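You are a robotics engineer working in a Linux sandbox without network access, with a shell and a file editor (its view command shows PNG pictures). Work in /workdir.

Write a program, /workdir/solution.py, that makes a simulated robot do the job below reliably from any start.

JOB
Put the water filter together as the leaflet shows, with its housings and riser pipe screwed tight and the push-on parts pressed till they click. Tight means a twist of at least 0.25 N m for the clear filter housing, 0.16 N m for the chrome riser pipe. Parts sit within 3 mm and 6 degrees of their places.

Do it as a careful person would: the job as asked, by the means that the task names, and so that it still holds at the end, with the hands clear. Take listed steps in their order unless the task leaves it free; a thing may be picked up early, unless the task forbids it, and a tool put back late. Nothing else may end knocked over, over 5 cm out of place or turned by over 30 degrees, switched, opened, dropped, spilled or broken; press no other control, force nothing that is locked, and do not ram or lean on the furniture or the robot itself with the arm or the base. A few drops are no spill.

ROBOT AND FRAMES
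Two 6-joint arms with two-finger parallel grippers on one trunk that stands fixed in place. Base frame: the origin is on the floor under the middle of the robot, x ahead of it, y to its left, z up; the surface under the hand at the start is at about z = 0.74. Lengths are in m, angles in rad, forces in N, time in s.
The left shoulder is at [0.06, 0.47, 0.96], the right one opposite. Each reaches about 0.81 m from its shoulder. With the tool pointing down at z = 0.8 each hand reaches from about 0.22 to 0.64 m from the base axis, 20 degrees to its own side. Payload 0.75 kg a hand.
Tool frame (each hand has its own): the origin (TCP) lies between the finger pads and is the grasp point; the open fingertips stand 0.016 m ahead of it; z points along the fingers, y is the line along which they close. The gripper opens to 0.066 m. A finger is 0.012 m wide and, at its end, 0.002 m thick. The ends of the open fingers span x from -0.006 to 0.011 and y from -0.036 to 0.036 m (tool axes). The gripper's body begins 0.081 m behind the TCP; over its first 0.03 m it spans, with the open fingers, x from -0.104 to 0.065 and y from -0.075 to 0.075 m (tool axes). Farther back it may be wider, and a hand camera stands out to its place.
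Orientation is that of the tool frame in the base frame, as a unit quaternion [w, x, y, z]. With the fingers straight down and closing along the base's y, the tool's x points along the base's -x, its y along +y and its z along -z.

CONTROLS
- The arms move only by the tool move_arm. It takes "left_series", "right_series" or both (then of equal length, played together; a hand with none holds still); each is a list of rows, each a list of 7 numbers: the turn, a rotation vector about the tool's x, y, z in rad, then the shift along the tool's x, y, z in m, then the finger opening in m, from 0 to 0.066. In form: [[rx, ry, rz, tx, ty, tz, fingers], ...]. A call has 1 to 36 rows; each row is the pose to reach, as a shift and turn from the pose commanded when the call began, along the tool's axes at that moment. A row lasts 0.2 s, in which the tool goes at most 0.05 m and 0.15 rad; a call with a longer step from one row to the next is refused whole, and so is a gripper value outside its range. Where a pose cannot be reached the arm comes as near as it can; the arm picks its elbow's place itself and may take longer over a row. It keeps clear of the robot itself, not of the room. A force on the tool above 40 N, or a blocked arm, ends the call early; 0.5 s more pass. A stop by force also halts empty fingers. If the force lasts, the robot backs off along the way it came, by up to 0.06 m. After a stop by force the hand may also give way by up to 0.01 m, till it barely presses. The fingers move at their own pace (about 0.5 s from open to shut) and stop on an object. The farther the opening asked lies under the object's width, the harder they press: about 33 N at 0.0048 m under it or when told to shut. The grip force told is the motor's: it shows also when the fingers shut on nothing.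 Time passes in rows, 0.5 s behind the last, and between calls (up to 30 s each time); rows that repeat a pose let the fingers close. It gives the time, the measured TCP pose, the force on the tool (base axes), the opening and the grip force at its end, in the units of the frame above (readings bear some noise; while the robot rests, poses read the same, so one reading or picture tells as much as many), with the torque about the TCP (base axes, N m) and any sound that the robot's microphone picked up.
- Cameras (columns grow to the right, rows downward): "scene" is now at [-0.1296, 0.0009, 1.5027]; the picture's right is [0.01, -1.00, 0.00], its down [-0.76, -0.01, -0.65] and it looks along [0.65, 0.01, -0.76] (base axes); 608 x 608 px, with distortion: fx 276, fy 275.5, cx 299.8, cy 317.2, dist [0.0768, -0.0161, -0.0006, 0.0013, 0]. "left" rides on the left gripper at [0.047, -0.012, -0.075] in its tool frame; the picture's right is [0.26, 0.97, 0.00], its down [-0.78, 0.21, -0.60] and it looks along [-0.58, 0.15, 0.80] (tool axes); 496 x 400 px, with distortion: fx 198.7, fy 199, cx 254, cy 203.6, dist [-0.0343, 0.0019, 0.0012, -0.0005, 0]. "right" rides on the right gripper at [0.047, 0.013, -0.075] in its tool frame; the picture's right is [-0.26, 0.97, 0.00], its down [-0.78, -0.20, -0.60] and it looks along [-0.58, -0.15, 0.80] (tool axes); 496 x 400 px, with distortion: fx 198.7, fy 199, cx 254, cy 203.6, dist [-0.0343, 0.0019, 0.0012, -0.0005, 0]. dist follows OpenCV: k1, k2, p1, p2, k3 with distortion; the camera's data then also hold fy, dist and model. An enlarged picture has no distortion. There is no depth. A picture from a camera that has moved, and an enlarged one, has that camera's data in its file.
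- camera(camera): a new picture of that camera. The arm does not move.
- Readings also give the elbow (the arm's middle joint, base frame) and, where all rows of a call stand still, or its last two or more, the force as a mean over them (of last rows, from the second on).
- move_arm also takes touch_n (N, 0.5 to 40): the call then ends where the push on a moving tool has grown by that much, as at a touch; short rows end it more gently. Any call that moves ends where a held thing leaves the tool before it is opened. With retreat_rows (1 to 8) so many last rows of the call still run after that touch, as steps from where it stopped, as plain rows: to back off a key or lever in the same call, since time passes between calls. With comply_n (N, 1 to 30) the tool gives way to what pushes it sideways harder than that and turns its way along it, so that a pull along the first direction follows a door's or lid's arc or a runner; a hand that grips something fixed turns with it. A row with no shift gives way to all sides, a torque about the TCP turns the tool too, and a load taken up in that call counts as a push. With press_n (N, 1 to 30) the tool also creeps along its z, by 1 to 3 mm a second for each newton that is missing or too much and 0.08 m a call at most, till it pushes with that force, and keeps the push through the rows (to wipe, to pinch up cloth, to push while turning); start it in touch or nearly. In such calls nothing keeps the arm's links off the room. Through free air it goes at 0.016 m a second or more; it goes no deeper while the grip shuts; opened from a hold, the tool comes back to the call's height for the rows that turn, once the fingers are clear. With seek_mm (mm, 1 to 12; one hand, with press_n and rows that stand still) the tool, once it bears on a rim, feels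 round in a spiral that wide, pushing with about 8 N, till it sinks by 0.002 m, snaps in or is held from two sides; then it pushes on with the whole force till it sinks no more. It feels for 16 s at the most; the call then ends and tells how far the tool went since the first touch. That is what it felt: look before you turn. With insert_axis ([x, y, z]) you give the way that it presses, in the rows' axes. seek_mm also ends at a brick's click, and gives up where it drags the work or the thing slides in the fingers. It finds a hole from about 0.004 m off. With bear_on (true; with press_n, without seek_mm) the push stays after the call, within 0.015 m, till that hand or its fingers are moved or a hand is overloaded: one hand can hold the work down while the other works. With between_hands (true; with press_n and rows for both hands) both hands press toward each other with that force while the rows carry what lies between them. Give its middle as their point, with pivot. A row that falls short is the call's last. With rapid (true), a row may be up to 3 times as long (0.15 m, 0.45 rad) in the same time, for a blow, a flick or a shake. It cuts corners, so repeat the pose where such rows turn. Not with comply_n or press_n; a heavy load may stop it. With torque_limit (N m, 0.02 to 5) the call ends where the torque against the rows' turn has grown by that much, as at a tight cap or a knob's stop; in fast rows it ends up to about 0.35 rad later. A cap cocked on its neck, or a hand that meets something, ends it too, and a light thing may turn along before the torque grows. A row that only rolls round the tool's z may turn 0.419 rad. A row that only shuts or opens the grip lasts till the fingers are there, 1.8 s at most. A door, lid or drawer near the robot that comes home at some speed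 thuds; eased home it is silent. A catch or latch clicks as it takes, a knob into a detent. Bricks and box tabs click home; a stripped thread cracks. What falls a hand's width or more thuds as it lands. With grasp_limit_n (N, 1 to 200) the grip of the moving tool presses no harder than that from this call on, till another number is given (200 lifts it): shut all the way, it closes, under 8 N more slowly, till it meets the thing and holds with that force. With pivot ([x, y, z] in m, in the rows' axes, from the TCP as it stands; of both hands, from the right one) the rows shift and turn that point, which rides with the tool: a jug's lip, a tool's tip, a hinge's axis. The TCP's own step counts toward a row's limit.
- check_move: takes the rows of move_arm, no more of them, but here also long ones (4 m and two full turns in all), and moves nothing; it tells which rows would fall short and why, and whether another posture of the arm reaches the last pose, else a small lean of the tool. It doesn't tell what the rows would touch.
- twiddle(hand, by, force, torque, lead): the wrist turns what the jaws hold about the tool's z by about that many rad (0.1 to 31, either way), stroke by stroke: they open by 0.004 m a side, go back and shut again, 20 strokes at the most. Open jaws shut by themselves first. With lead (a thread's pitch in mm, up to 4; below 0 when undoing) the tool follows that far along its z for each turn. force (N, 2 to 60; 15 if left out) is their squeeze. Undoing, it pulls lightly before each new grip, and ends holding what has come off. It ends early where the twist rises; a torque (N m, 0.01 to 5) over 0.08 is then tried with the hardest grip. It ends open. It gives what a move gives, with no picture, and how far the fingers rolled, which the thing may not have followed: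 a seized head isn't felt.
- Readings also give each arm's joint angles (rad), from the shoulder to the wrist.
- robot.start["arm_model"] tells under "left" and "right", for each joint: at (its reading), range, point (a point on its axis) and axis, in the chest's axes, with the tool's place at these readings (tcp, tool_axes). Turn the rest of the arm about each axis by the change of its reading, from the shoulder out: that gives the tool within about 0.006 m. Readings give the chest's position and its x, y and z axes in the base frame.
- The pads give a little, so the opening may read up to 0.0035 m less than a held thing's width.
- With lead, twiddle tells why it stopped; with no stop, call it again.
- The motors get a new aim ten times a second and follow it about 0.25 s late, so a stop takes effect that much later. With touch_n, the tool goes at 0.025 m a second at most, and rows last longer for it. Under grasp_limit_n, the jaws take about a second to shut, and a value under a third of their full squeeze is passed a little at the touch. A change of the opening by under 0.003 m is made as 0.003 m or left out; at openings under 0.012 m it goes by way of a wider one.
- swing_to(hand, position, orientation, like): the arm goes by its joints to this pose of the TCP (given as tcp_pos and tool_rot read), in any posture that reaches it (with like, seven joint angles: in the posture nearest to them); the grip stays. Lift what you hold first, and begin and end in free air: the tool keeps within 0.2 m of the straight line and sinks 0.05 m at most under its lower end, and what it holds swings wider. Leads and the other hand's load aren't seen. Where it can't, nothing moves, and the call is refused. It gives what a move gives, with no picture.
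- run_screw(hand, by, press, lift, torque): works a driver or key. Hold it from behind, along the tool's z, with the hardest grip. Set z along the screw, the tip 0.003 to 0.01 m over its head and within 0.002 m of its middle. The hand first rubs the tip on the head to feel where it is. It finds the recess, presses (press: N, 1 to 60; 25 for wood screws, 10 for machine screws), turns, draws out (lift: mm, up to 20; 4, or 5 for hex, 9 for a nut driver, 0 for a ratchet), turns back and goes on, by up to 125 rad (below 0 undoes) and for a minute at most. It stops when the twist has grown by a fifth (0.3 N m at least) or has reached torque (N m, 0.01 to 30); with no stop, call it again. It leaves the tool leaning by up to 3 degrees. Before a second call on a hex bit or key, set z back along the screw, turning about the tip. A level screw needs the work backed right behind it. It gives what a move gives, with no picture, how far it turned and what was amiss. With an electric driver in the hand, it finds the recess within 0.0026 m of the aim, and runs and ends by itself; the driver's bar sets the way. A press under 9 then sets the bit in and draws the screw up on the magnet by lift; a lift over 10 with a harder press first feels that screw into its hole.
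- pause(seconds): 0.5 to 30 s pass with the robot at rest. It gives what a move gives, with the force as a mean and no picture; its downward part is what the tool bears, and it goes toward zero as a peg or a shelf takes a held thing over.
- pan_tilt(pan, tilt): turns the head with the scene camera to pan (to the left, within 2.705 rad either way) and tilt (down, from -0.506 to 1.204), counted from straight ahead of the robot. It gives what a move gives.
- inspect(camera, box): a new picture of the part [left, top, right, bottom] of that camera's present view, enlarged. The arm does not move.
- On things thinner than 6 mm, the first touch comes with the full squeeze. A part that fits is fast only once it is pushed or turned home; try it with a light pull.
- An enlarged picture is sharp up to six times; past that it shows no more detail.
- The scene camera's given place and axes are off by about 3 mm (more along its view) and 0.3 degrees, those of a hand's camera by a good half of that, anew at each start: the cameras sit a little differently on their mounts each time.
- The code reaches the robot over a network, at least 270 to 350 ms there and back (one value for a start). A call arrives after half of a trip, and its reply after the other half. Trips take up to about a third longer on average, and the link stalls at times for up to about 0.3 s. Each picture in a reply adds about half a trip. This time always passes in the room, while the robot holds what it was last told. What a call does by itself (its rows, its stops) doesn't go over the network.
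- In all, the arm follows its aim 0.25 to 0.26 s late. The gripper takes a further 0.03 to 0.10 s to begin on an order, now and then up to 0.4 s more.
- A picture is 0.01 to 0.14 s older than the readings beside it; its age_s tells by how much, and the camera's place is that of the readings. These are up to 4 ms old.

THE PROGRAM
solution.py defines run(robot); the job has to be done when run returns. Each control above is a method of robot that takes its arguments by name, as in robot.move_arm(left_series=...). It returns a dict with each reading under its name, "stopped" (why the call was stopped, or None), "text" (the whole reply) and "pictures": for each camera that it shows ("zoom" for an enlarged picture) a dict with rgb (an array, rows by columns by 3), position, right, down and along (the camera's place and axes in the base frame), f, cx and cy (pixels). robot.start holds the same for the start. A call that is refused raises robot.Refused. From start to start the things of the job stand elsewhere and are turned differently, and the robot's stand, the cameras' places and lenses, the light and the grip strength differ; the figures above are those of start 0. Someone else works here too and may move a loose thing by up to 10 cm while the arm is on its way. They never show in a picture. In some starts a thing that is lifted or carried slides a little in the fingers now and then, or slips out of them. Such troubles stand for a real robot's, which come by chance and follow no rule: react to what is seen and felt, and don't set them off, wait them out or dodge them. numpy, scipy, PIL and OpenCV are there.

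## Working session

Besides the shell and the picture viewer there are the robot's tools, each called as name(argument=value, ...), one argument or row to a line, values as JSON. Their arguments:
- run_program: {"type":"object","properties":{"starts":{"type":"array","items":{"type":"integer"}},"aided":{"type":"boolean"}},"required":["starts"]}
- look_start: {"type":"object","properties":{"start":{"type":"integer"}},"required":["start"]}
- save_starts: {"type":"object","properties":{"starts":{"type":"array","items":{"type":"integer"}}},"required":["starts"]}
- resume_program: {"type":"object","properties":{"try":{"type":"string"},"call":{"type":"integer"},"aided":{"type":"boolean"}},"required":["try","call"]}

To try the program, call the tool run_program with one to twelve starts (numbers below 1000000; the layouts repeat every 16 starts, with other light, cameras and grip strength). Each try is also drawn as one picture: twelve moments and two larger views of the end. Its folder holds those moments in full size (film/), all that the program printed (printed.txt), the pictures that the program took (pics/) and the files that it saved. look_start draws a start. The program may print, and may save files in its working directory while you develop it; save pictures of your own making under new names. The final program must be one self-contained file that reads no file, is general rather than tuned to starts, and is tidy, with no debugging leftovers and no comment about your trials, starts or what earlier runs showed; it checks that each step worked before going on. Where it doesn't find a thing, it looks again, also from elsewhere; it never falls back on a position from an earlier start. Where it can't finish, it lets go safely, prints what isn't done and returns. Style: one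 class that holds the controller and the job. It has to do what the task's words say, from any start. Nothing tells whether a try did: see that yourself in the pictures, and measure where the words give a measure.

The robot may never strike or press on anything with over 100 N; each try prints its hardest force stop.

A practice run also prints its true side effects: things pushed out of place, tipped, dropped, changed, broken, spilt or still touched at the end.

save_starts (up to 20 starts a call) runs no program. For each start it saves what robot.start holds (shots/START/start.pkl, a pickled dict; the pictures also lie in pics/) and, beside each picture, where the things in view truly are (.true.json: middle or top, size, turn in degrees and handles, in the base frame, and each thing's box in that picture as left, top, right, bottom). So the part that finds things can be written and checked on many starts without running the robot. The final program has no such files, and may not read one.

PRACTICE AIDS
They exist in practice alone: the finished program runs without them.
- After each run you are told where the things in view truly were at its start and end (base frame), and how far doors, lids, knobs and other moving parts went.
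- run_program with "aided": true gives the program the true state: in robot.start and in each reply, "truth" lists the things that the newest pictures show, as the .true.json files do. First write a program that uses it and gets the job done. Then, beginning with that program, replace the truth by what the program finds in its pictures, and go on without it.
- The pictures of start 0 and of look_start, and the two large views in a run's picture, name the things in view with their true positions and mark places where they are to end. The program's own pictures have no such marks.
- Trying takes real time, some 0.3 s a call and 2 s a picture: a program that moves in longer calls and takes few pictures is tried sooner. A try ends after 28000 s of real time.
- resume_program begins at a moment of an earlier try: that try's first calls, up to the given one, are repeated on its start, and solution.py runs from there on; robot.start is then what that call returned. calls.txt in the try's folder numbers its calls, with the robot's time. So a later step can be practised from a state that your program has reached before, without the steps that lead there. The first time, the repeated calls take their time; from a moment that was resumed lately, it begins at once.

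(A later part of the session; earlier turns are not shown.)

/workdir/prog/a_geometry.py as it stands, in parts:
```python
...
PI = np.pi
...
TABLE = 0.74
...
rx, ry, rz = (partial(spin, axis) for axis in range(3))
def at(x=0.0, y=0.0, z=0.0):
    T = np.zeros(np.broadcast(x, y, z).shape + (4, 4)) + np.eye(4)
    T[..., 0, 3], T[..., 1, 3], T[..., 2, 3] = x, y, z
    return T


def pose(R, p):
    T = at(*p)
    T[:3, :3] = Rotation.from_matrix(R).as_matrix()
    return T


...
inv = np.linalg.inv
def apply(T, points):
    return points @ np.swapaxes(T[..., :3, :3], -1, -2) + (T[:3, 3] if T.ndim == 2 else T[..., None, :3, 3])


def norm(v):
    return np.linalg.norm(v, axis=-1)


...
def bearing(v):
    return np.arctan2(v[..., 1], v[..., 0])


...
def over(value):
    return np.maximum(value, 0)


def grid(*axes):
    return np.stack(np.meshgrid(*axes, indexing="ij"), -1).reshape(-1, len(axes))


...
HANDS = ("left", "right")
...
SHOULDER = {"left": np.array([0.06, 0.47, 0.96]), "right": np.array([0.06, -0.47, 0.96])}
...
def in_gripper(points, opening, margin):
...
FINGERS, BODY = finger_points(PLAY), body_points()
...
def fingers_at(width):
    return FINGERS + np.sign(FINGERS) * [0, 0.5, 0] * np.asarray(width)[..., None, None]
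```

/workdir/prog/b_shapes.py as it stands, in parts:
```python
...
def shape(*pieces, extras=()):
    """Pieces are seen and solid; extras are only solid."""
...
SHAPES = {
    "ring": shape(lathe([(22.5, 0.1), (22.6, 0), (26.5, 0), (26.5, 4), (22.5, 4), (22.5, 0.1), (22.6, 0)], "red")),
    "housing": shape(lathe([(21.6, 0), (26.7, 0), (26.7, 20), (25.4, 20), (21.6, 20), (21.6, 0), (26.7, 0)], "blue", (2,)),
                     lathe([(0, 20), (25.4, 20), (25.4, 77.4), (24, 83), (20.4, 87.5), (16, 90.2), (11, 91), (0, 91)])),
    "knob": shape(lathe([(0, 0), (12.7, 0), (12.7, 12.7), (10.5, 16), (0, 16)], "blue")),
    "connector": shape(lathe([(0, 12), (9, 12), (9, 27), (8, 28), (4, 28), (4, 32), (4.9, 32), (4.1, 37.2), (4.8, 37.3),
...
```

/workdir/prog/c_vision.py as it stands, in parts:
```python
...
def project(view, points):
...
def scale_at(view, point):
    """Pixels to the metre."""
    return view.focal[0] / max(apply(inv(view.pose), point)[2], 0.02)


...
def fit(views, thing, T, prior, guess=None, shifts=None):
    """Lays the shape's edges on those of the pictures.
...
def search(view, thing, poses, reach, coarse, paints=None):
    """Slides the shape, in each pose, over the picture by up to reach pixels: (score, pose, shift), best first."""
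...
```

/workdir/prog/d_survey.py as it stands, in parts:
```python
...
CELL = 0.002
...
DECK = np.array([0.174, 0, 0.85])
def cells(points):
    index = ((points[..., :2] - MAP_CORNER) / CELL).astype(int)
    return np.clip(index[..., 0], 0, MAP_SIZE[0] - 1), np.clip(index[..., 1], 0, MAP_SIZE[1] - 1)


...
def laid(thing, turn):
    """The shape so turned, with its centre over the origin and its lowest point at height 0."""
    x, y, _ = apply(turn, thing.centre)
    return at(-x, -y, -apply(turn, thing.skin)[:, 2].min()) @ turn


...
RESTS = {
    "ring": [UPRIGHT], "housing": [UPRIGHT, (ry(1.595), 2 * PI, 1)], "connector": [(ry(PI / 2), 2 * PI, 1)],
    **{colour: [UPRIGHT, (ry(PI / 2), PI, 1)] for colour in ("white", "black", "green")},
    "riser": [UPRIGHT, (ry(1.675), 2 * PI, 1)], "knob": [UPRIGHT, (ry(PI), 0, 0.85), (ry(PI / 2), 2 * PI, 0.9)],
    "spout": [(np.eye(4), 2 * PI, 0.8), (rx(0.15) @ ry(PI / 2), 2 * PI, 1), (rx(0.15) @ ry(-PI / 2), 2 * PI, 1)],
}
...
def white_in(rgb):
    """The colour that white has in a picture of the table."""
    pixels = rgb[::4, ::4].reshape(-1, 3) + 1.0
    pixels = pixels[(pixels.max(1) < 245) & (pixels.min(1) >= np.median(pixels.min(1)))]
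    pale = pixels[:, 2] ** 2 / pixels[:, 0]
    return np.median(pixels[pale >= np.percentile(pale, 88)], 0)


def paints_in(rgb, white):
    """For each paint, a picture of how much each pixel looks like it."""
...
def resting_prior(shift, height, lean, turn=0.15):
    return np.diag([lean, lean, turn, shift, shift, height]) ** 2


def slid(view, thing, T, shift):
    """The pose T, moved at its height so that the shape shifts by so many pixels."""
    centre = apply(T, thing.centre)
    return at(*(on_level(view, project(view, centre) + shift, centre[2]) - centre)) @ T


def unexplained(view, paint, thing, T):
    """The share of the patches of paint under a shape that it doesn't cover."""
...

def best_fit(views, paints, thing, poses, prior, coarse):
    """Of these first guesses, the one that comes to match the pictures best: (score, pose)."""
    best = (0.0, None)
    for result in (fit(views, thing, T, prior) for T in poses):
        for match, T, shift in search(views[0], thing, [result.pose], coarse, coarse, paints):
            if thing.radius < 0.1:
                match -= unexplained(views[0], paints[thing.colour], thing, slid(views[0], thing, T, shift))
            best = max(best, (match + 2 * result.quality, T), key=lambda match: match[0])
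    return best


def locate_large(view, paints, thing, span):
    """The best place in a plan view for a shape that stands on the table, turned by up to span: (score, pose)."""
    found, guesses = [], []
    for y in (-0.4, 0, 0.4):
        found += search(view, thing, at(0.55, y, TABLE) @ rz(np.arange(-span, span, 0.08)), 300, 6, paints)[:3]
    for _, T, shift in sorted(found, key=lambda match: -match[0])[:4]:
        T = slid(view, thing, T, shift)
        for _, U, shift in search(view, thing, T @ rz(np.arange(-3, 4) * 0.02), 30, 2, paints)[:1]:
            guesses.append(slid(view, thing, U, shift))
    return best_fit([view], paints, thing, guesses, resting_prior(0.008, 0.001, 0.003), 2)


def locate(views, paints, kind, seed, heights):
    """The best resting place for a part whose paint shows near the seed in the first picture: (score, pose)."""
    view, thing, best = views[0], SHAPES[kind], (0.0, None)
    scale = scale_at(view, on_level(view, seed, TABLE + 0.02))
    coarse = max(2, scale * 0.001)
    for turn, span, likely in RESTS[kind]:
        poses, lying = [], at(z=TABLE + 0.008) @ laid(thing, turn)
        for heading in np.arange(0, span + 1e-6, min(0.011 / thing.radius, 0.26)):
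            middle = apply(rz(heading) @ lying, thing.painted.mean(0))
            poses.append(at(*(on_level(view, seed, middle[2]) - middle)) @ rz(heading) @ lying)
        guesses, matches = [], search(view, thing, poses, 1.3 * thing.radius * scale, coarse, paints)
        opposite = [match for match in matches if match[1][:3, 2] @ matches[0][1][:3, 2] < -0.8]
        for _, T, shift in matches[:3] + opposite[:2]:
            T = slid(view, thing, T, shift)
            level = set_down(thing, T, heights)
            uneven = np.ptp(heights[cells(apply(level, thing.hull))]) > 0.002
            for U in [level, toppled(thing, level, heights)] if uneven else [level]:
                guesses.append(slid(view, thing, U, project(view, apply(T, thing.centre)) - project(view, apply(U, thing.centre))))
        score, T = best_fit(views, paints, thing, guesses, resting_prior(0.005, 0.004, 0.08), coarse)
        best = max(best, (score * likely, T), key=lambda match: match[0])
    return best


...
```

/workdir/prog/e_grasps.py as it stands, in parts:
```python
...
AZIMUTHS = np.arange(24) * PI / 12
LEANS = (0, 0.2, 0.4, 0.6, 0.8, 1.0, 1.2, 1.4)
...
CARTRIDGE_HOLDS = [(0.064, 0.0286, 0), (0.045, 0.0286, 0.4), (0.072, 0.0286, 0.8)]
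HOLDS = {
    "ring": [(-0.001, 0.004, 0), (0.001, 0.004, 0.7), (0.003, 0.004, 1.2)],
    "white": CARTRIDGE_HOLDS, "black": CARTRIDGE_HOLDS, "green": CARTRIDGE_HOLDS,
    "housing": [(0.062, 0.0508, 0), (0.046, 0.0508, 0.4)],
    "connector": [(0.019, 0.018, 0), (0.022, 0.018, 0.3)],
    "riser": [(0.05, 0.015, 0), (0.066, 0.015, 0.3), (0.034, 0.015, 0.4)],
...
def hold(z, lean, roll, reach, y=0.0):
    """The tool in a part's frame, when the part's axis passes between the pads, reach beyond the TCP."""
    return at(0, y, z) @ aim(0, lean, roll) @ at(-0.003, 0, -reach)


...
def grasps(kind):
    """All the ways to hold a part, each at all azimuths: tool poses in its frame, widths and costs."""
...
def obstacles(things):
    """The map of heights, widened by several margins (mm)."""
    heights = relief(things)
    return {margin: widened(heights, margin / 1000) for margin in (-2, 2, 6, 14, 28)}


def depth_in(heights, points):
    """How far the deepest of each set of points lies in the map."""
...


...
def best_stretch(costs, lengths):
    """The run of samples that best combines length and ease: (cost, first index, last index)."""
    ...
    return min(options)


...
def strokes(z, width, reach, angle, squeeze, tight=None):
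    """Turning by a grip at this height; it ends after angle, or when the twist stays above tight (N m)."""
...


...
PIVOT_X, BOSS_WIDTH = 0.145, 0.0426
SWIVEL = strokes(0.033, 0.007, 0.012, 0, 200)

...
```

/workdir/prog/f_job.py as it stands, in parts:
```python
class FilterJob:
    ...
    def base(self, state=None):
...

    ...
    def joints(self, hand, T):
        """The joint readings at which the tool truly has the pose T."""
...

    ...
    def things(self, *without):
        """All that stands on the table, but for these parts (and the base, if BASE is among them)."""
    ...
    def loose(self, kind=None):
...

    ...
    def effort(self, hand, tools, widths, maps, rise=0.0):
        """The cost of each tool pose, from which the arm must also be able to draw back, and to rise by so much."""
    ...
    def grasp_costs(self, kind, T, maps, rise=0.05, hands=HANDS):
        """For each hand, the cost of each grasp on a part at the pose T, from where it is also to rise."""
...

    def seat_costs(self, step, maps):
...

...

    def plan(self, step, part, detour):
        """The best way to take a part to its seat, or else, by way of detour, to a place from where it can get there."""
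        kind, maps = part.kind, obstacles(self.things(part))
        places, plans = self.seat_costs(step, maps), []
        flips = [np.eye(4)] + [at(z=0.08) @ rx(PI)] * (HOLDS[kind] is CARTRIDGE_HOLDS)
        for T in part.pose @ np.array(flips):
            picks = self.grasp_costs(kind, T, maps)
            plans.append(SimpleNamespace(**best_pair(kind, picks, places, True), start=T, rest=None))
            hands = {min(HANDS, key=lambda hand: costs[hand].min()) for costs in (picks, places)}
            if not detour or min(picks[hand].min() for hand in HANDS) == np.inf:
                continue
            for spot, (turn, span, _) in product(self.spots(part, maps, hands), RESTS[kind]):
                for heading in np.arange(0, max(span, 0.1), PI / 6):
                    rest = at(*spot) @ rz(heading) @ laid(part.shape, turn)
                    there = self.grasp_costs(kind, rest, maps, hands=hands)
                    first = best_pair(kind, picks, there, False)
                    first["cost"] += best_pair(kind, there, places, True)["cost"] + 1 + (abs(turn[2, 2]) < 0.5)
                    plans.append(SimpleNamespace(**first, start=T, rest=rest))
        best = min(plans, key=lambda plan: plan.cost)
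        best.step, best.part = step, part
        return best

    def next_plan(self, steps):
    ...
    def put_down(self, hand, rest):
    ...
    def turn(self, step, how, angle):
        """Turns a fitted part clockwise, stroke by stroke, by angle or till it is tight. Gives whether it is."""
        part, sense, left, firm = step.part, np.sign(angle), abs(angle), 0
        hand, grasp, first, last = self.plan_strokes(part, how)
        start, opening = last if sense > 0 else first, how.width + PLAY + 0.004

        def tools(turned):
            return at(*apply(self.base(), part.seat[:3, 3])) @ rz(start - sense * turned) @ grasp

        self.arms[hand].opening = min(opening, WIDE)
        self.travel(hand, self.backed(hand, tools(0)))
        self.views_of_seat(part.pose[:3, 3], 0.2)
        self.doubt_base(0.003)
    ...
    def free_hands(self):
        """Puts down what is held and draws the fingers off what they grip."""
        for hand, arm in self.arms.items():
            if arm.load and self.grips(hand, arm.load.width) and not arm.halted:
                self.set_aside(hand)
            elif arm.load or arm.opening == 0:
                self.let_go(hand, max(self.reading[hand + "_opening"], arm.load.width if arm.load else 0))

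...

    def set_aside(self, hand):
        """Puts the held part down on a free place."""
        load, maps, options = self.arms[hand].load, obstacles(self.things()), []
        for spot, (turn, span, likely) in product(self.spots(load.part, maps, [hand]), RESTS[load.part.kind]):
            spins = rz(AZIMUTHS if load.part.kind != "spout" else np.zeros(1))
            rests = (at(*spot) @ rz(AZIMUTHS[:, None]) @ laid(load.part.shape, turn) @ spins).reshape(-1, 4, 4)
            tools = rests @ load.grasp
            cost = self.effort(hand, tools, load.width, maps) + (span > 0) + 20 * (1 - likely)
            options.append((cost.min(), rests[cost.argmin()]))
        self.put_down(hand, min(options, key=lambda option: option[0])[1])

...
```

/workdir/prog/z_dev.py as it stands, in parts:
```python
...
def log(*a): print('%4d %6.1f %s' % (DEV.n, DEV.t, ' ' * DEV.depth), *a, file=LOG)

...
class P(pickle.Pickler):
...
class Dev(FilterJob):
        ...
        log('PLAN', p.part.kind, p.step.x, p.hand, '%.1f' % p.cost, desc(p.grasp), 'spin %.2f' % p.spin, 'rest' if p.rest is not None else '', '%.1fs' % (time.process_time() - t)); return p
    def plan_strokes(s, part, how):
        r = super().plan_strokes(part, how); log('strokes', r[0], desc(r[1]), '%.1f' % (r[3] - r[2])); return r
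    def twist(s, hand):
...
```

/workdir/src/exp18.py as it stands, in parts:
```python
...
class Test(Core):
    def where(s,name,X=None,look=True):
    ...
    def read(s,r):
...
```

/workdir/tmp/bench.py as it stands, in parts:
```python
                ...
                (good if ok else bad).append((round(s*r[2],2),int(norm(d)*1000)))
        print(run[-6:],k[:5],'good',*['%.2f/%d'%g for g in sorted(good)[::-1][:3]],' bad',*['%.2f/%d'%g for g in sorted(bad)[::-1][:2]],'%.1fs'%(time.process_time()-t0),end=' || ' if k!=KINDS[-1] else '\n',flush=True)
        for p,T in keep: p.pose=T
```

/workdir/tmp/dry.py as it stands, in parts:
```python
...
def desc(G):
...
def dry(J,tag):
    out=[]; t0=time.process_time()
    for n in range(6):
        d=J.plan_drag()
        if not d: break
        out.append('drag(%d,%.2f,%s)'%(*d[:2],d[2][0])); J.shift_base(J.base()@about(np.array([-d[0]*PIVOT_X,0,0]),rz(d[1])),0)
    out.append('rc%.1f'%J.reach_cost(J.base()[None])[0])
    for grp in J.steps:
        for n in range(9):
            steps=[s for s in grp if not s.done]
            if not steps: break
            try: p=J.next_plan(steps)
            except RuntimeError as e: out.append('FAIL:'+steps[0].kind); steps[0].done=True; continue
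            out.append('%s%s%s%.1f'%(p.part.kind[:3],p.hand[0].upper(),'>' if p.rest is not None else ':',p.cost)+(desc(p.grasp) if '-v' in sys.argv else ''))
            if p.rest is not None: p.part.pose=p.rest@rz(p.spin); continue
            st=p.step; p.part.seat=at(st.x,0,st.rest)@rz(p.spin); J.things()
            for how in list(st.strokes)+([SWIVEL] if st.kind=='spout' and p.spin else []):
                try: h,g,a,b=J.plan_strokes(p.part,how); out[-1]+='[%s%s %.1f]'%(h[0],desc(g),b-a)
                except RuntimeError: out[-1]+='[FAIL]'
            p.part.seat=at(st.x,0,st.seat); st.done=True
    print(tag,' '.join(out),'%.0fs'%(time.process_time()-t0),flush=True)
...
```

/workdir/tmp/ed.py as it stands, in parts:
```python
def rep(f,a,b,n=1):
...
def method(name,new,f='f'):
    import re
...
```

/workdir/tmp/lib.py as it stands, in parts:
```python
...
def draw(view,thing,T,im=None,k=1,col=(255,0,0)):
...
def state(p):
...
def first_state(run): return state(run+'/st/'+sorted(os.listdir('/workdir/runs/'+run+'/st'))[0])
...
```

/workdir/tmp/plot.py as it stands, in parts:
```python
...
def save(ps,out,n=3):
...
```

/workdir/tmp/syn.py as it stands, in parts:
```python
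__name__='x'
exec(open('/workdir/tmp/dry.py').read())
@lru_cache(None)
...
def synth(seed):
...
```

View /tmp/m.png

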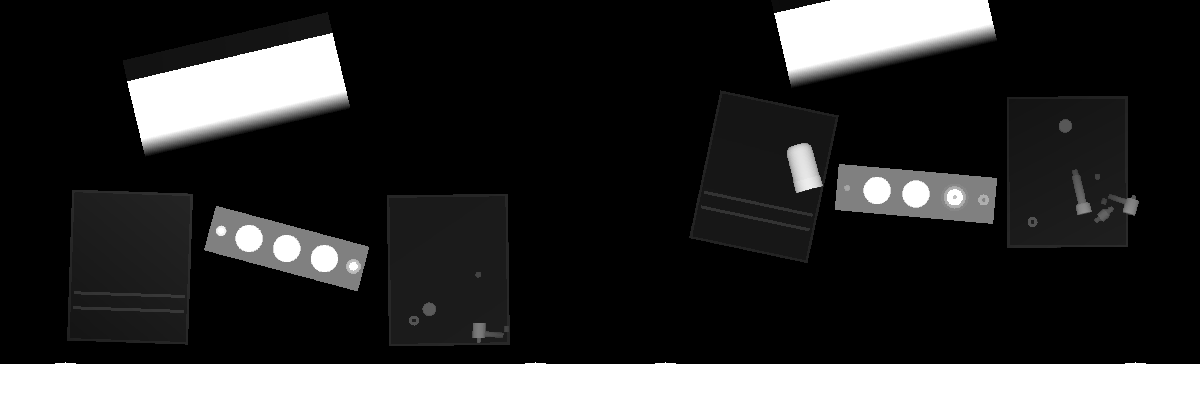

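```bash
cd /workdir; cat > /tmp/e.py <<'EOF'
exec(open('/workdir/tmp/ed.py').read())
method('spots','''
    def rests(self, part, maps, hands):
        """Ways to put a part down on free, level places within easy reach of these hands: (pose, how unsteady)."""
        places = grid(np.arange(max(self.front + 0.02, DECK[0] + 0.11), 0.7, 0.015), np.arange(-0.5, 0.5, 0.015), [0])
        places[:, 2] = maps[-2][cells(places)]
        level = np.isclose(maps[2], TABLE) | (abs(maps[2] - TABLE - 0.008) < 0.0015)
        room = np.minimum(*[cv2.distanceTransform(np.uint8(area), cv2.DIST_L2, 5)[cells(places)] * CELL + spare
                            for area, spare in ((level, 0.015), (maps[2] < TABLE + 0.013, 0))])
        cost = np.where(room > 0.03, -2 * np.minimum(room - part.shape.radius, 0.07), np.inf)
        far = np.max([norm(places[:, :2] - SHOULDER[hand][:2]) for hand in hands], 0)
        cost += abs(far - 0.4) + 5 * over(far - 0.68) + 2 * over(self.front + 0.06 - places[:, 0])
        for _ in range(6):
            if cost.min() == np.inf:
                return
            spot = places[cost.argmin()]
            cost[norm(places - spot) < 0.06] = np.inf
            for turn, span, likely in RESTS[part.kind]:
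                for T in at(*spot) @ rz(np.arange(0, max(span, 0.1), PI / 6)) @ laid(part.shape, turn):
                    points = apply(T, part.shape.hull)
                    if depth_in(maps[6], points) < 0.0015 and points[:, 0].min() > self.front - 0.005:
                        yield T, (abs(turn[2, 2]) < 0.5) + 10 * (likely < 1 and part.kind == "knob")
''')
method('plan','''
    def plan(self, step, part, detour):
        """The best way to take a part to its seat, or else, by way of detour, to a place from where it can get there."""
        kind, maps = part.kind, obstacles(self.things(part))
        places, plans = self.seat_costs(step, maps), []
        swivel = self.plan_strokes(part, self.base() @ at(step.x, 0, step.seat), SWIVEL)[0] if kind == "spout" else 0
        flips = [np.eye(4)] + [at(z=0.08) @ rx(PI)] * (HOLDS[kind] is CARTRIDGE_HOLDS)
        for T in part.pose @ np.array(flips):
            picks = self.grasp_costs(kind, T, maps)
            plans.append(SimpleNamespace(**best_pair(kind, picks, places, swivel), start=T, rest=None))
            hands = {min(HANDS, key=lambda hand: costs[hand].min()) for costs in (picks, places)}
            if not detour or min(picks[hand].min() for hand in HANDS) == np.inf:
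                continue
            for rest, unsteady in self.rests(part, maps, hands):
                there = self.grasp_costs(kind, rest, maps, hands=hands)
                first = best_pair(kind, picks, there, np.inf)
                first["cost"] += best_pair(kind, there, places, swivel)["cost"] + 1 + unsteady
                plans.append(SimpleNamespace(**first, start=T, rest=rest))
        best = min(plans, key=lambda plan: plan.cost)
        best.step, best.part = step, part
        return best
''')
method('best_pair','''
def best_pair(kind, picks, places, swivel):
    """The best hand and grasp for a pick and a place, and how the part is spun about its axis at the place.

    Only the spout's spin matters; swivel is the cost of turning it afterward.
    """
    poses, widths, costs = grasps(kind)
    spins = (AZIMUTHS - AZIMUTHS[:, None] + PI / 2) % (2 * PI) - PI / 2
    turning = np.where((spins > -0.6) & (spins < PI + 0.6), 2 + 0.5 * (abs(spins) + swivel), np.inf)
    turning[(kind != "spout") | np.eye(len(spins), dtype=bool)] = 0
    totals = {hand: (costs + picks[hand])[:, :, None] + places[hand][:, None] + turning for hand in picks if hand in places}
    hand = min(totals, key=lambda hand: totals[hand].min())
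    k, before, after = np.unravel_index(totals[hand].argmin(), totals[hand].shape)
    return {"cost": totals[hand].min(), "hand": hand, "grasp": poses[k, before], "width": widths[k], "spin": spins[before, after]}
''','e')
method('plan_strokes','''
    def plan_strokes(self, part, T, how):
        """The best way to turn a part that has the pose T: cost, hand, grasp, first and last heading."""
        maps, options = obstacles(self.things(part)), []
        foot = at(*T[:3, 3])
        for hand, lean, roll in product(HANDS, LEANS[:7], (0, PI)):
            grasp = hold(how.z, lean, roll, how.reach)
            if in_gripper(apply(inv(grasp), part.shape.hull), how.width + 0.003, 0.001 * (how.width > 0.02)).any():
                continue
            headings = bearing(foot[:3, 3] - SHOULDER[hand]) + np.arange(-27, 28) * 0.1
            tools = foot @ rz(headings) @ grasp
            costs = self.effort(hand, tools, how.width, maps)
            costs[1:][abs(np.diff(self.joints(hand, tools), axis=0)).max(1) > 0.3] = np.inf
            cost, first, last = best_stretch(costs, (3, 5, 7, 10, 14, 18, 24, 32, 44))
            options.append((cost + lean, hand, grasp, headings[first], headings[last]))
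        return min(options, key=lambda option: option[0])
''')
rep('f','''        hand, grasp, first, last = self.plan_strokes(part, how)
''','''        cost, hand, grasp, first, last = self.plan_strokes(part, part.pose, how)
        if cost == np.inf:
            raise RuntimeError(f"no hand has room to turn the {part.kind}")
''')
method('set_aside','''
    def set_aside(self, hand):
        """Puts the held part down on a free place."""
        load, maps, options = self.arms[hand].load, obstacles(self.things()), []
        for rest, unsteady in self.rests(load.part, maps, [hand]):
            spun = rest @ rz(AZIMUTHS if load.part.kind != "spout" else np.zeros(1))
            cost = self.effort(hand, spun @ load.grasp, load.width, maps) + unsteady
            options.append((cost.min(), spun[cost.argmin()]))
        self.put_down(hand, min(options, key=lambda option: option[0])[1])
''')
rep('z','''    def plan_strokes(s, part, how):
        r = super().plan_strokes(part, how); log('strokes', r[0], desc(r[1]), '%.1f' % (r[3] - r[2])); return r''','''    def plan_strokes(s, part, T, how):
        r = super().plan_strokes(part, T, how); log('strokes', r[1], desc(r[2]), '%.1f' % (r[4] - r[3]), 'cost %.1f' % r[0]); return r''')
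s=open('/workdir/tmp/dry.py').read()
s=s.replace("""                try: h,g,a,b=J.plan_strokes(p.part,how); out[-1]+='[%s%s %.1f]'%(h[0],desc(g),b-a)
                except RuntimeError: out[-1]+='[FAIL]'""","""                c,h,g,a,b=J.plan_strokes(p.part,p.part.pose,how); out[-1]+='[%s%s %.1f]'%(h[0],desc(g),b-a) if c<99 else '[FAIL]'""")
open('/workdir/tmp/dry.py','w').write(s)
EOF
python /tmp/e.py; for s in 22 42 55 74; do python tmp/syn.py $s $((s+1)); done;  python tmp/dry.py 3 6 10
```

```text
22 B491,-105,-8 drag(-1,-0.60,l) rc3.8 rinL:0.7 rinL:0.2 rinL>3.5 rinR:1.3 greR:0.2 blaR:0.2 whiR:0.2 houL:0.6[lb0.4d 1.4][lb0.4d 1.4] houL>1.6 houR:0.6[rb0.6d 1.0][rb0.6d 1.0] houL>3.6 houR:0.6[rb0.4d 0.3][rb0.4d 0.3] conR:1.7 risR:1.1[rb0.8u 0.5][rb1.0d 0.3] spoR>4.7 spoR:0.6 knoR:1.2 10s
42 B499,-80,-17 drag(-1,-0.48,l) rc3.0 rinL:0.4 rinL:1.8 rinL>3.7 rinR:1.4 greR:0.2 whiR:0.2 blaR:0.2 houL:0.6[lb0.6d 1.8][lb0.6d 1.8] houL>1.6 houR:0.6[rb0.6d 1.0][rb0.6d 1.0] houL>1.6 houR:0.6[rb0.4d 0.3][rb0.4d 0.3] conR:2.1 risR:3.5[rb0.8u 0.5][rb1.0d 0.3] FAIL:spout knoR:0.8 10s
55 B502,11,-3 drag(-1,-0.42,l) drag(1,-0.30,l) rc0.6 rinL:1.0 rinL:0.2 rinL:0.7 blaR:0.2 whiR:0.2 greR:0.3 houL:0.6[rb0.6d 1.0][rb0.6d 1.0] houL:0.4[lb0.2d 1.8][lb0.2d 1.8] houL>2.0 houR:0.7[rb0.8u 0.5][rb0.8u 0.5] conR>4.8 conL:1.5 risR:1.5[rb0.8u 0.5][rb1.0d 0.3] spoR>3.6 spoR:0.3 knoR:1.1 11s
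74 B571,-47,60 drag(1,0.42,r) rc3.2 rinL:0.5 rinL:1.7 rinL:2.7 greR:0.3 whiR:0.8 blaR:3.9 houL:0.8[rb0.4d 1.0][rb0.4d 1.0] houL:0.7[lb0.6d 0.7][lb0.6d 0.7] FAIL:housing conR:3.5 risR>4.5 risL:0.2[lb0.4d 1.8][lb0.6u 1.0] spoR>6.9 spoL:2.4 knoR>2.9 knoL:1.0 6s
3 drag(-1,0.12,r) drag(1,0.60,r) rc3.8 rinL:0.8 rinL:2.1 rinL:1.7 greR:0.3 whiR:0.2 blaR:4.3 houL:1.2[rb0.0d 2.4][rb0.0d 2.4] houL:0.7[rb0.4d 1.0][rb0.4d 1.0] houL:4.3[lb0.6d 0.7][lb0.6d 0.7] conR:5.0 risR>4.9 risL:0.2[lb0.6d 1.0][lb0.8d 0.5] spoR>4.3 spoL:0.4 knoR>3.0 knoL:1.1 7s
6 rc0.6 rinL:0.4 rinL:0.9 rinL:1.2 whiR:0.2 blaR:0.1 greR:0.1 houL:0.6[rb0.0d 3.2][rb0.0d 3.2] houL:0.4[lb0.0d 2.4][lb0.0d 2.4] houL:0.4[lb0.0d 4.4][lb0.0d 4.4] conR>7.8 conL:3.4 risR:1.7[rb0.2d 1.4][rb0.8d 0.7] spoR:3.1 knoR:0.8 4s
10 drag(1,0.12,l) rc2.4 rinL:0.3 rinL:0.5 rinL:0.8 greR:0.9 blaR:0.2 whiR:0.2 houL:0.6[lb0.6u 1.0][lb0.6u 1.0] houL>5.7 houL:0.7[lb0.0d 3.2][lb0.0d 3.2] houL:4.6[lb0.0d 1.8][lb0.0d 1.8] conR:2.9 risR>3.4 risL:0.5[lb0.6d 0.7][lb1.0d 0.5] spoR>10.9 spoL:7.4[lb0.4d 1.4] knoR>3.5 knoL:1.9 17s
```

```bash
cd /workdir; cat > /tmp/e.py <<'EOF'
exec(open('/workdir/tmp/ed.py').read())
rep('f','''first["cost"] += best_pair(kind, there, places, swivel)["cost"] + 1 + unsteady''','''first["cost"] += min(best_pair(kind, there, places, swivel)["cost"], 20 + 5 * unsteady) + 1 + unsteady''')
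EOF
python /tmp/e.py; python tmp/syn.py 42 43 | cut -c150-; (python tmp/bench.py ring housing knob connector green black white > /tmp/d1.txt 2>&1 &); python tmp/bench.py; sleep 100; cat /tmp/d1.txt | sed 's/ || /\n       /g' | cut -c1-110
```

```text
0.6[rb0.6d 1.0][rb0.6d 1.0] houL>1.6 houR:0.6[rb0.4d 0.3][rb0.4d 0.3] conR:2.1 risR:3.5[rb0.8u 0.5][rb1.0d 0.3] spoR>27.7 spoL>27.6 spoL>27.6 spoL>27.6 spoL>27.6 spoL>27.6 spoL>27.6 spoL>27.6 spoL>27.6 knoR:0.8 84s
start0 riser good 1.81/1 1.62/1 1.33/2  bad 0.88/124 0.34/55 1.4s || start0 spout good 1.55/1 0.80/4  bad 1.09/122 1.08/122 3.1s
start1 riser good 1.42/3 1.38/2 1.36/2  bad 0.94/101 0.28/46 1.3s || start1 spout good 1.33/2 1.32/2  bad 0.89/10 0.88/96 3.5s
start2 riser good 1.31/3 1.22/3  bad 1.12/224 1.05/197 1.3s || start2 spout good 1.13/5 1.12/5 0.98/6  bad 0.95/198 0.88/6 3.6s
start3 riser good 1.76/1 1.68/4 1.67/4  bad 0.85/210 0.48/35 1.5s || start3 spout good 1.39/1 0.86/2  bad 0.96/193 0.95/193 3.4s
start4 riser good 1.58/4 1.56/3  bad 0.85/176 0.84/176 1.6s || start4 spout good 1.64/2 1.59/2 0.84/5  bad 1.16/162 1.07/162 3.9s
start5 riser good 1.47/2 1.33/4 1.25/3  bad 1.08/38 1.04/47 1.1s || start5 spout good 1.48/3 1.47/3 0.91/6  bad 1.00/205 0.92/208 3.1s
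start7 riser good 1.45/2 1.33/3 1.32/4  bad 0.07/44 0.04/44 1.1s || start7 spout good 1.34/3 1.33/3 1.33/1  bad 1.12/8 0.89/7 3.0s
start8 riser good 1.60/4 1.57/3 1.55/4  bad 0.90/139 0.32/163 1.2s || start8 spout good 1.22/2 1.20/3  bad 1.03/157 0.96/157 3.0s
start0 ring good 2.53/1 2.53/1 2.50/1  bad 0.2s
       start0 housi good 2.02/0 2.01/1 1.98/0  bad 0.78/649 0.66/622 1.7s
       start0 knob good 2.55/0 2.55/0 2.55/0  bad 2.13/2 2.13/2 0.7s
       start0 conne good 2.02/0 2.02/0 2.02/0  bad 0.6s
       start0 green good 2.00/0 2.00/0  bad 1.33/28 1.30/33 0.7s
       start0 black good 1.98/1 1.98/0 1.97/0  bad 1.47/41 1.45/42 1.0s
       start0 white good 1.84/0 1.83/0 1.79/1  bad 1.30/36 1.19/37 1.2s
start1 ring good 2.50/2 2.47/2 2.47/2  bad 0.2s
       start1 housi good 2.02/0 1.96/1 1.91/0  bad 1.22/29 1.16/29 2.1s
       start1 knob good 2.72/1 2.72/1 2.72/1  bad 2.25/1 2.25/1 0.7s
       start1 conne good 2.27/1 2.27/1 2.27/1  bad 0.7s
       start1 green good 1.18/5  bad 1.41/13 1.40/16 1.1s
       start1 black good 2.27/0 2.26/0 2.26/0  bad 1.57/36 1.56/36 0.9s
       start1 white good 1.81/0  bad 1.06/74 0.78/282 0.6s
start2 ring good 2.39/0 2.37/1 2.37/1  bad 0.2s
       start2 housi good 1.90/1 1.88/1 1.56/0  bad 1.20/27 1.19/26 2.2s
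       start2 knob good 2.63/0 2.63/0 2.63/0  bad 2.18/2 2.17/2 0.7s
       start2 conne good 2.47/0 2.47/0 2.47/0  bad 0.9s
       start2 green good 1.97/1 1.97/1 1.97/1  bad 1.44/37 1.43/37 0.6s
       start2 black good 2.19/1 2.19/1 2.19/1  bad 1.42/47 1.42/44 0.9s
       start2 white good 1.99/1 1.98/1 1.69/3  bad 1.49/41 1.49/41 0.9s
start3 ring good 2.66/5 2.66/5 2.63/2  bad 0.2s
       start3 housi good 2.15/1 2.15/1 2.15/1  bad 1.21/24 1.21/22 1.8s
       start3 knob good 2.58/1 2.57/1 2.57/1  bad 2.14/2 2.14/2 0.7s
       start3 conne good 1.60/1 1.59/1 1.59/1  bad 0.7s
       start3 green good 2.20/2 2.20/2 1.85/4  bad 1.50/40 1.50/40 1.2s
       start3 black good 2.31/3 2.31/2 2.30/3  bad 1.47/36 1.45/36 0.9s
       start3 white good 1.85/0 1.85/0 1.85/0  bad 1.19/54 1.15/53 1.3s
start4 ring good 2.48/1 2.48/1 2.46/1  bad 0.3s
       start4 housi good 1.99/2 1.97/1 1.94/1  bad 1.19/30 1.19/30 2.1s
       start4 knob good 2.53/0 2.53/0 2.53/0  bad 2.15/3 2.15/3 0.8s
       start4 conne good 2.33/1 2.33/1 2.33/1  bad 0.7s
       start4 green good 1.97/0 1.97/0  bad 1.29/30 1.27/32 0.7s
       start4 black good 2.14/1 2.14/1 2.14/1  bad 1.39/53 1.39/53 1.0s
       start4 white good 2.16/1 2.11/1 2.10/1  bad 1.41/45 1.32/46 1.0s
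start5 ring good 2.43/1 2.43/1 2.38/1  bad 0.3s
       start5 housi good 1.89/1 1.72/0 1.44/1  bad 1.15/28 1.14/27 2.2s
       start5 knob good 2.56/1 2.55/1 2.54/1  bad 2.16/3 2.16/3 1.3s
       start5 conne good 2.21/2 2.21/2 2.21/2  bad 1.2s
       start5 green good 1.98/1 1.97/1  bad 1.39/25 1.21/15 0.7s
       start5 black good 2.20/1 2.20/1 2.20/1  bad 1.55/35 1.54/34 0.7s
       start5 white good 2.00/0 2.00/0 2.00/0  bad 1.35/55 1.35/55 0.7s
start7 ring good 2.45/0 2.44/1 2.44/0  bad 0.3s
       start7 housi good 1.94/2 1.94/1 1.90/2  bad 1.20/27 1.14/28 2.1s
       start7 knob good 2.20/1 2.17/1 2.17/1  bad 1.87/2 1.86/2 0.8s
       start7 conne good 2.33/1 2.13/4 2.10/4  bad 0.7s
       start7 green good 2.27/0 2.27/0 2.23/0  bad 1.48/42 1.46/43 0.7s
       start7 black good 2.28/1 2.27/1 2.27/0  bad 1.57/38 1.57/38 1.1s
       start7 white good 1.76/1 1.65/2  bad 1.37/50 1.37/50 0.9s
start8 ring good 2.52/1 2.50/2 2.49/2  bad 0.3s
       start8 housi good 2.00/1 1.96/0 1.86/1  bad 1.11/29 1.05/23 2.1s
       start8 knob good 2.43/1 2.43/1 2.43/0  bad 2.04/2 2.04/2 0.8s
       start8 conne good 2.33/1 2.33/1 2.33/1  bad 1.2s
       start8 green good 2.10/2 2.09/2 2.09/2  bad 0.42/50 0.41/50 0.7s
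       start8 black good 2.20/2 2.20/2 1.57/5  bad 1.65/35 1.55/37 0.7s
       start8 white good 1.96/1 1.95/2 1.94/1  bad 1.28/49 1.27/51 0.6s
```

```bash
cd /workdir; grep -n "green" runs/040_start1/log.txt | head -8; python - <<'EOF'
exec(open('/workdir/tmp/lib.py').read())
J=first_state('040_start1'); plan,views=pickle.load(open('/workdir/tmp/b_040_start1.pkl','rb'))
p=J.loose('green')[0]; c=project(plan,apply(p.pose,p.shape.centre)); print(p.pose[:3,3],J.props[2].pose[:3,3])
print([ (t['centre'],t['tilt']) for t in load(1)['truth'] if kind(t)=='green'])
im=draw(plan,p.shape,p.pose,col=(255,0,255)); u,v=c.astype(int); P=paints_in(plan.rgb,white_in(plan.rgb))
Image.fromarray(cv2.resize(np.hstack([im[v-110:v+110,u-110:u+110],np.dstack([P['green'][v-110:v+110,u-110:u+110]]*3)]),None,fx=2,fy=2)).save('/tmp/m.png')
EOF
cat > tmp/q5.py <<'EOF'
import sys; sys.argv[1:]=['lib']
exec(open('/workdir/tmp/syn.py').read())
J=synth(42); f=J.next_plan
def g(steps):
    st=steps[0]
    if st.kind=='spout':
        p=J.loose(st.kind)[0]; maps=obstacles(J.things(p)); places=J.seat_costs(st,maps); poses,w,c=grasps('spout')
        print(J.base()[:3,3],np.degrees(J.state[2]),[norm(apply(J.base(),np.array([st.x,0,0]))[:2]-SHOULDER[h][:2]) for h in HANDS])
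        for h in HANDS:
            tot=places[h]+c
            for k in np.flatnonzero(np.isfinite(tot).any(1))[:25]: print(h,desc(poses[k,0]),round(poses[k,0,2,3]*1000),np.flatnonzero(np.isfinite(tot[k])),round(tot[k].min(),1))
        sys.exit()
    return f(steps)
J.next_plan=g; dry(J,42)
EOF
python tmp/q5.py
```

```text
22:  61  113.2   locate green sr 1.38 d=[-11.6   4.6  10.6] tilt 0/0
23:  62  113.2   locate green sr 1.41 d=[-9.3  3.7  8.8] tilt 0/0
24:  63  113.2   locate green sr 1.16 d=[ 49.6 -17.8 -25.9] tilt 89/0
96: 222  339.2  === ADVANCE green cpu 34 ([0.467, -0.016, 0.764], -135.0)
97: 222  339.2  PLAN green 0.078 right 0.0 lean0.0d az0.0 z69 spin 0.79  0.1s
99: 225  344.1   track green rs q0.50 n127 off [-5 -8  0] [ 7.4 -3.9 -6.5] d=[-1.9  0.1  2.3] tilt 0/0 
101: 229  351.5  insert right green 0.7853981633974483
102: 235  359.9   track green slr q0.47 n131 off [ 7 -7  0] [ 0.4 -0.3 -3.4] d=[-0.2  0.5  0.3] tilt 0/1 [ 77.   1. 103.] t1 y119
[ 0.6 -0.3  0.7] [ 0.4 -0.3  0.7]
[([0.568, -0.279, 0.78], 0)]
[ 0.5 -0.   0.7] -45.36303652387535 [np.float64(0.8223077551680854), np.float64(0.6705759938074424)]
right b0.6d 13 [5 6 7] 1.1
right b0.6d 16 [5 6 7] 1.2
right b0.6d 19 [5 6 7] 1.3
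right b0.6u 9 [6 7] 1.5
right b0.6u 12 [6 7] 1.0
right b0.6u 15 [6 7] 1.7
right b0.8d 13 [6] 2.2
right b0.8d 15 [6] 1.2
right b0.8d 18 [6] 1.6
right b0.8u 8 [6] 1.9
right b0.8u 11 [6] 1.3
right b0.8u 13 [6] 1.8
right b1.0d 12 [6] 3.2
right b1.0d 14 [6] 2.9
right b1.0d 16 [6] 3.3
right b1.0u 7 [6] 3.6
right b1.0u 9 [6] 2.9
right b1.0u 11 [6] 3.4
right b1.2d 12 [6] 4.0
right b1.2d 13 [6] 4.2
right b1.2d 14 [6] 3.4
right b1.2u 6 [6] 3.9
right b1.2u 7 [6] 2.9
right b1.2u 9 [6] 3.5
right b1.4d 11 [6] 5.1
```

View /tmp/m.png

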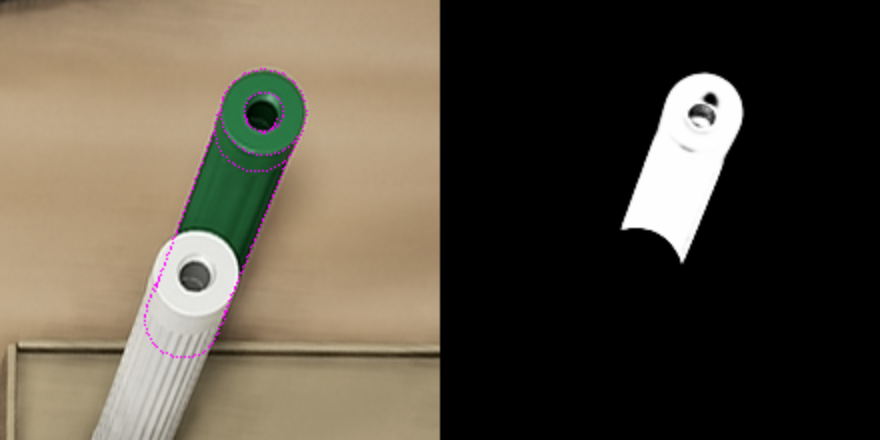

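```bash
cd /workdir; cat > tmp/q5.py <<'EOF'
exec(open('/workdir/tmp/lib.py').read())
poses,w,c=grasps('spout'); maps=obstacles([]); sh=SHAPES['spout']
J=first_state('040_start0')
def clear(T):
    tools=T@poses; lean=np.arccos(np.clip(-tools[...,2,2],-1,1))
    f=apply(tools,fingers_at(np.broadcast_to(w[:,None],c.shape)))[...,2].min(-1)-TABLE; b=apply(tools,BODY)[...,2].min(-1)-TABLE
    return lean,f,b,abs(tools[...,2,1])
U=at(.4,-.2,TABLE)@laid(sh,np.eye(4)); lu,fu,bu,_=clear(U)
for turn,_,_ in RESTS['spout'][1:]:
    L=at(.4,-.2,TABLE)@laid(sh,turn); ll,fl,bl,sl=clear(L)
    ok=np.isfinite(c)&(fl>-.0015)&(bl>.006)&(ll<1.42)
    print('lying ok',ok.sum(),'upright too',(ok&(fu>-.0015)&(bu>.006)).sum())
    for k in np.flatnonzero(ok.any(1)):
        if w[k]>.01 and fu[k,0]>-.004: print(desc(poses[k,0]),'z%.0f'%(poses[k,0,2,3]*1000),np.flatnonzero(ok[k]),'lean lying',ll[k,ok[k]].min().round(1),'upright finger %.1f body %.0f'%(fu[k,0]*1000,bu[k,0]*1000))
EOF
python tmp/q5.py | head -50
```

```text
lying ok 42 upright too 3
l0.8u z13 [22 23] lean lying 0.8 upright finger 0.6 body -4
l1.0d z14 [23] lean lying 0.6 upright finger -1.3 body -3
l1.0d z16 [22 23] lean lying 0.6 upright finger 0.6 body -1
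l1.0u z7 [23] lean lying 0.6 upright finger -3.2 body -39
l1.0u z9 [23] lean lying 0.6 upright finger -1.3 body -37
l1.0u z11 [22 23] lean lying 0.6 upright finger 0.6 body -35
l1.2d z13 [23] lean lying 0.4 upright finger -0.4 body -22
l1.2d z14 [22 23] lean lying 0.4 upright finger 0.9 body -21
l1.2u z7 [23] lean lying 0.4 upright finger -0.5 body -65
l1.2u z9 [ 0 22 23] lean lying 0.4 upright finger 0.8 body -64
l0.8u z19 [22] lean lying 0.8 upright finger 6.6 body 2
l1.0d z22 [22] lean lying 0.7 upright finger 6.6 body 5
l1.0u z17 [22] lean lying 0.7 upright finger 6.6 body -29
l1.2d z20 [22] lean lying 0.5 upright finger 6.9 body -15
l1.2u z15 [22] lean lying 0.5 upright finger 6.8 body -58
l1.4d z18 [22] lean lying 0.4 upright finger -0.5 body -33
l0.8u z25 [22] lean lying 0.8 upright finger 12.6 body 8
l1.0d z28 [22] lean lying 0.7 upright finger 12.6 body 11
l1.0u z23 [22] lean lying 0.7 upright finger 12.6 body -23
l1.2d z26 [22] lean lying 0.5 upright finger 12.9 body -9
l1.2u z21 [22] lean lying 0.5 upright finger 12.8 body -52
l1.4d z24 [22] lean lying 0.4 upright finger 5.5 body -27
l1.4u z18 [22] lean lying 0.4 upright finger -0.4 body -78
lying ok 42 upright too 3
l0.8u z13 [13 14] lean lying 0.8 upright finger 0.6 body -4
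l1.0d z14 [13] lean lying 0.6 upright finger -1.3 body -3
l1.0d z16 [13 14] lean lying 0.6 upright finger 0.6 body -1
l1.0u z7 [13] lean lying 0.6 upright finger -3.2 body -39
l1.0u z9 [13] lean lying 0.6 upright finger -1.3 body -37
l1.0u z11 [13 14] lean lying 0.6 upright finger 0.6 body -35
l1.2d z13 [13] lean lying 0.4 upright finger -0.4 body -22
l1.2d z14 [13 14] lean lying 0.4 upright finger 0.9 body -21
l1.2u z7 [13] lean lying 0.4 upright finger -0.5 body -65
l1.2u z9 [12 13 14] lean lying 0.4 upright finger 0.8 body -64
l0.8u z19 [14] lean lying 0.8 upright finger 6.6 body 2
l1.0d z22 [14] lean lying 0.7 upright finger 6.6 body 5
l1.0u z17 [14] lean lying 0.7 upright finger 6.6 body -29
l1.2d z20 [14] lean lying 0.5 upright finger 6.9 body -15
l1.2u z15 [14] lean lying 0.5 upright finger 6.8 body -58
l1.4d z18 [14] lean lying 0.4 upright finger -0.5 body -33
l0.8u z25 [14] lean lying 0.8 upright finger 12.6 body 8
l1.0d z28 [14] lean lying 0.7 upright finger 12.6 body 11
l1.0u z23 [14] lean lying 0.7 upright finger 12.6 body -23
l1.2d z26 [14] lean lying 0.5 upright finger 12.9 body -9
l1.2u z21 [14] lean lying 0.5 upright finger 12.8 body -52
l1.4d z24 [14] lean lying 0.4 upright finger 5.5 body -27
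l1.4u z18 [14] lean lying 0.4 upright finger -0.4 body -78
```

```bash
cd /workdir; cat > /tmp/e.py <<'EOF'
exec(open('/workdir/tmp/ed.py').read())
rep('f','''min(best_pair(kind, there, places, swivel)["cost"], 20 + 5 * unsteady) + 1''','''best_pair(kind, there, places, swivel)["cost"] + 1''')
rep('e','SWIVEL = strokes(0.033,','SWIVEL = strokes(0.0345,')
EOF
python /tmp/e.py; python tmp/syn.py 42 43 | cut -c150-; python tmp/syn.py 22 23 | cut -c150-; python tmp/dry.py 10 2 | cut -c150-; python - <<'EOF'
exec(open('/workdir/tmp/lib.py').read())
D=load(3); print(D.keys(),[(v[0],v[3]) for v in D['views']])
EOF
```

```text
0.6[rb0.6d 1.0][rb0.6d 1.0] houL>1.6 houR:0.6[rb0.4d 0.3][rb0.4d 0.3] conR:2.1 risR:3.5[rb0.8u 0.5][rb1.0d 0.3] spoR:8.5[rb0.6d 1.0] knoR:1.1 13s
0.6[rb0.6d 1.0][rb0.6d 1.0] houL>3.6 houR:0.6[rb0.4d 0.3][rb0.4d 0.3] conR:1.7 risR:1.1[rb0.8u 0.5][rb1.0d 0.3] spoR>4.7 spoR:0.6 knoR:1.2 12s
.2] houL:4.6[lb0.0d 1.8][lb0.0d 1.8] conR:2.9 risR>3.4 risL:0.5[lb0.6d 0.7][lb1.0d 0.5] spoR>10.8 spoL:7.4[lb0.6d 1.8] knoR>3.5 knoL:1.9 21s
lb0.2d 1.0] houL>2.4 houR:0.6[rb0.6d 0.7][rb0.6d 0.7] conR:3.7 risR:1.2[rb0.8u 0.5][rb1.0d 0.5] spoR>10.1 spoR>3.7 spoR:0.3 knoR:1.1 17s
dict_keys(['tiles', 'views', 'fric', 'mount', 'scene', 'truth']) [('base', array([ 1., -1., -1.,  1., -1., -1.])), ('base', array([-1.,  1.,  1., -1., -1.,  1.])), ('base', array([ 1., -1.,  1., -1., -1.,  1.])), ('base', array([ 1., -1., -1., -1., -1., -1.])), ('base', array([-1.,  1., -1.,  1., -1.,  1.])), ('base', array([-1., -1., -1.,  1., -1.,  1.])), ('red seal ring', array([-1., -1.,  1., -1.,  1., -1.])), ('red seal ring', array([ 1.,  1.,  1., -1., -1., -1.])), ('clear filter housing', array([-1., -1.,  1.,  1., -1., -1.])), ('base', array([-1.,  1.,  1., -1.,  1., -1.])), ('base', array([-1.,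 -1., -1., -1., -1.,  1.])), ('base', array([-1.,  1., -1.,  1., -1., -1.])), ('base', array([ 1., -1.,  1., -1., -1., -1.])), ('base', array([ 1.,  1., -1., -1.,  1., -1.])), ('base', array([ 1.,  1., -1., -1., -1., -1.])), ('base', array([-1., -1., -1.,  1.,  1.,  1.])), ('black carbon cartridge', array([-1.,  1., -1., -1., -1., -1.])), ('blue tap knob', array([-1.,  1., -1.,  1., -1.,  1.]))]
```

```bash
cd /workdir; cp prog/d_survey.py /tmp/d_old.py; cat > /tmp/e.py <<'EOF'
exec(open('/workdir/tmp/ed.py').read())
method('best_fit','''
def match_near(view, thing, T, reach, paints=None):
    """How well a shape matches a picture within reach (m) of the pose T, and by how many pixels it is off."""
    scale = scale_at(view, apply(T, thing.centre))
    matches = search(view, thing, [T], reach * scale, max(2, scale * 0.001), paints)
    return matches[0][::2] if matches else (0.0, np.zeros(2))


def best_fit(views, paints, thing, poses, prior):
    """Of these first guesses, the one that comes to match the pictures best: (score, pose)."""
    best = (0.0, None)
    for T in poses:
        shifts = {k: match_near(view, thing, T, 0.012)[1] if k else np.zeros(2) for k, view in enumerate(views)}
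        result = max((fit(views, thing, T, prior, None, start) for start in [None, shifts][:len(views)]),
                     key=lambda result: result.quality)
        score, shift = match_near(views[0], thing, result.pose, 0.001, paints)
        if thing.radius < 0.1:
            score -= unexplained(views[0], paints[thing.colour], thing, slid(views[0], thing, result.pose, shift))
        for view in views[1:]:
            score += 2 * (match_near(view, thing, result.pose, 0.001)[0] - 0.4) / len(views[1:])
        best = max(best, (score + 2 * result.quality, result.pose), key=lambda match: match[0])
    return best
''','d')
rep('d','resting_prior(0.008, 0.001, 0.003), 2)','resting_prior(0.008, 0.001, 0.003))')
rep('d','resting_prior(0.005, 0.004, 0.08), coarse)','resting_prior(0.005, 0.004, 0.08))')
EOF
python /tmp/e.py; sed -i 's/\[::-1\]\[:3\]\]/[::-1][:1]]/; s/\[::-1\]\[:2\]\]/[::-1][:1]]/; s/print(run\[-6:\],k\[:5\],.good.,/print(run[-1],k[:3],/; s/,.%.1fs.%(time.process_time()-t0)//; s/. bad./"x"/' tmp/bench.py
(python tmp/bench.py housing knob connector green black white > /tmp/d1.txt 2>&1 &); time python tmp/bench.py; sleep 90; cat /tmp/d1.txt
```

```text
  File "/workdir/tmp/bench.py", line 20
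    P=J.paints_of(plan); H=relief(J.things()); good=[]"x"[]; t0=time.process_time()
                                                      ^^^
SyntaxError: invalid syntax  File "/workdir/tmp/bench.py", line 20
    P=J.paints_of(plan); H=relief(J.things()); good=[]"x"[]; t0=time.process_time()
                                                      ^^^
SyntaxError: invalid syntax

real	0m0.026s
user	0m0.021s
sys	0m0.004s
```

```bash
cd /workdir; sed -i 's/good=\[\]"x"\[\]/good=[]; bad=[]/; s/, bad.,/,"x",/' tmp/bench.py; sed -i "s/,' bad',/,'x',/" tmp/bench.py; tail -3 tmp/bench.py
(python tmp/bench.py housing knob connector green black white > /tmp/d1.txt 2>&1 &); time python tmp/bench.py; sleep 100; cat /tmp/d1.txt
```

```text
                (good if ok els"x".append((round(s*r[2],2),int(norm(d)*1000)))
        print(run[-1],k[:3],*['%.2f/%d'%g for g in sorted(good)[::-1][:1]],"x",*['%.2f/%d'%g for g in sorted(bad)[::-1][:1]],end=' || ' if k!=KINDS[-1] else '\n',flush=True)
        for p,T in keep: p.pose=T
  File "/workdir/tmp/bench.py", line 28
    (good if ok els"x".append((round(s*r[2],2),int(norm(d)*1000)))
     ^^^^^^^^^^
SyntaxError: expected 'else' after 'if' expression  File "/workdir/tmp/bench.py", line 28
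    (good if ok els"x".append((round(s*r[2],2),int(norm(d)*1000)))
     ^^^^^^^^^^
SyntaxError: expected 'else' after 'if' expression

real	0m0.027s
user	0m0.026s
sys	0m0.000s
```

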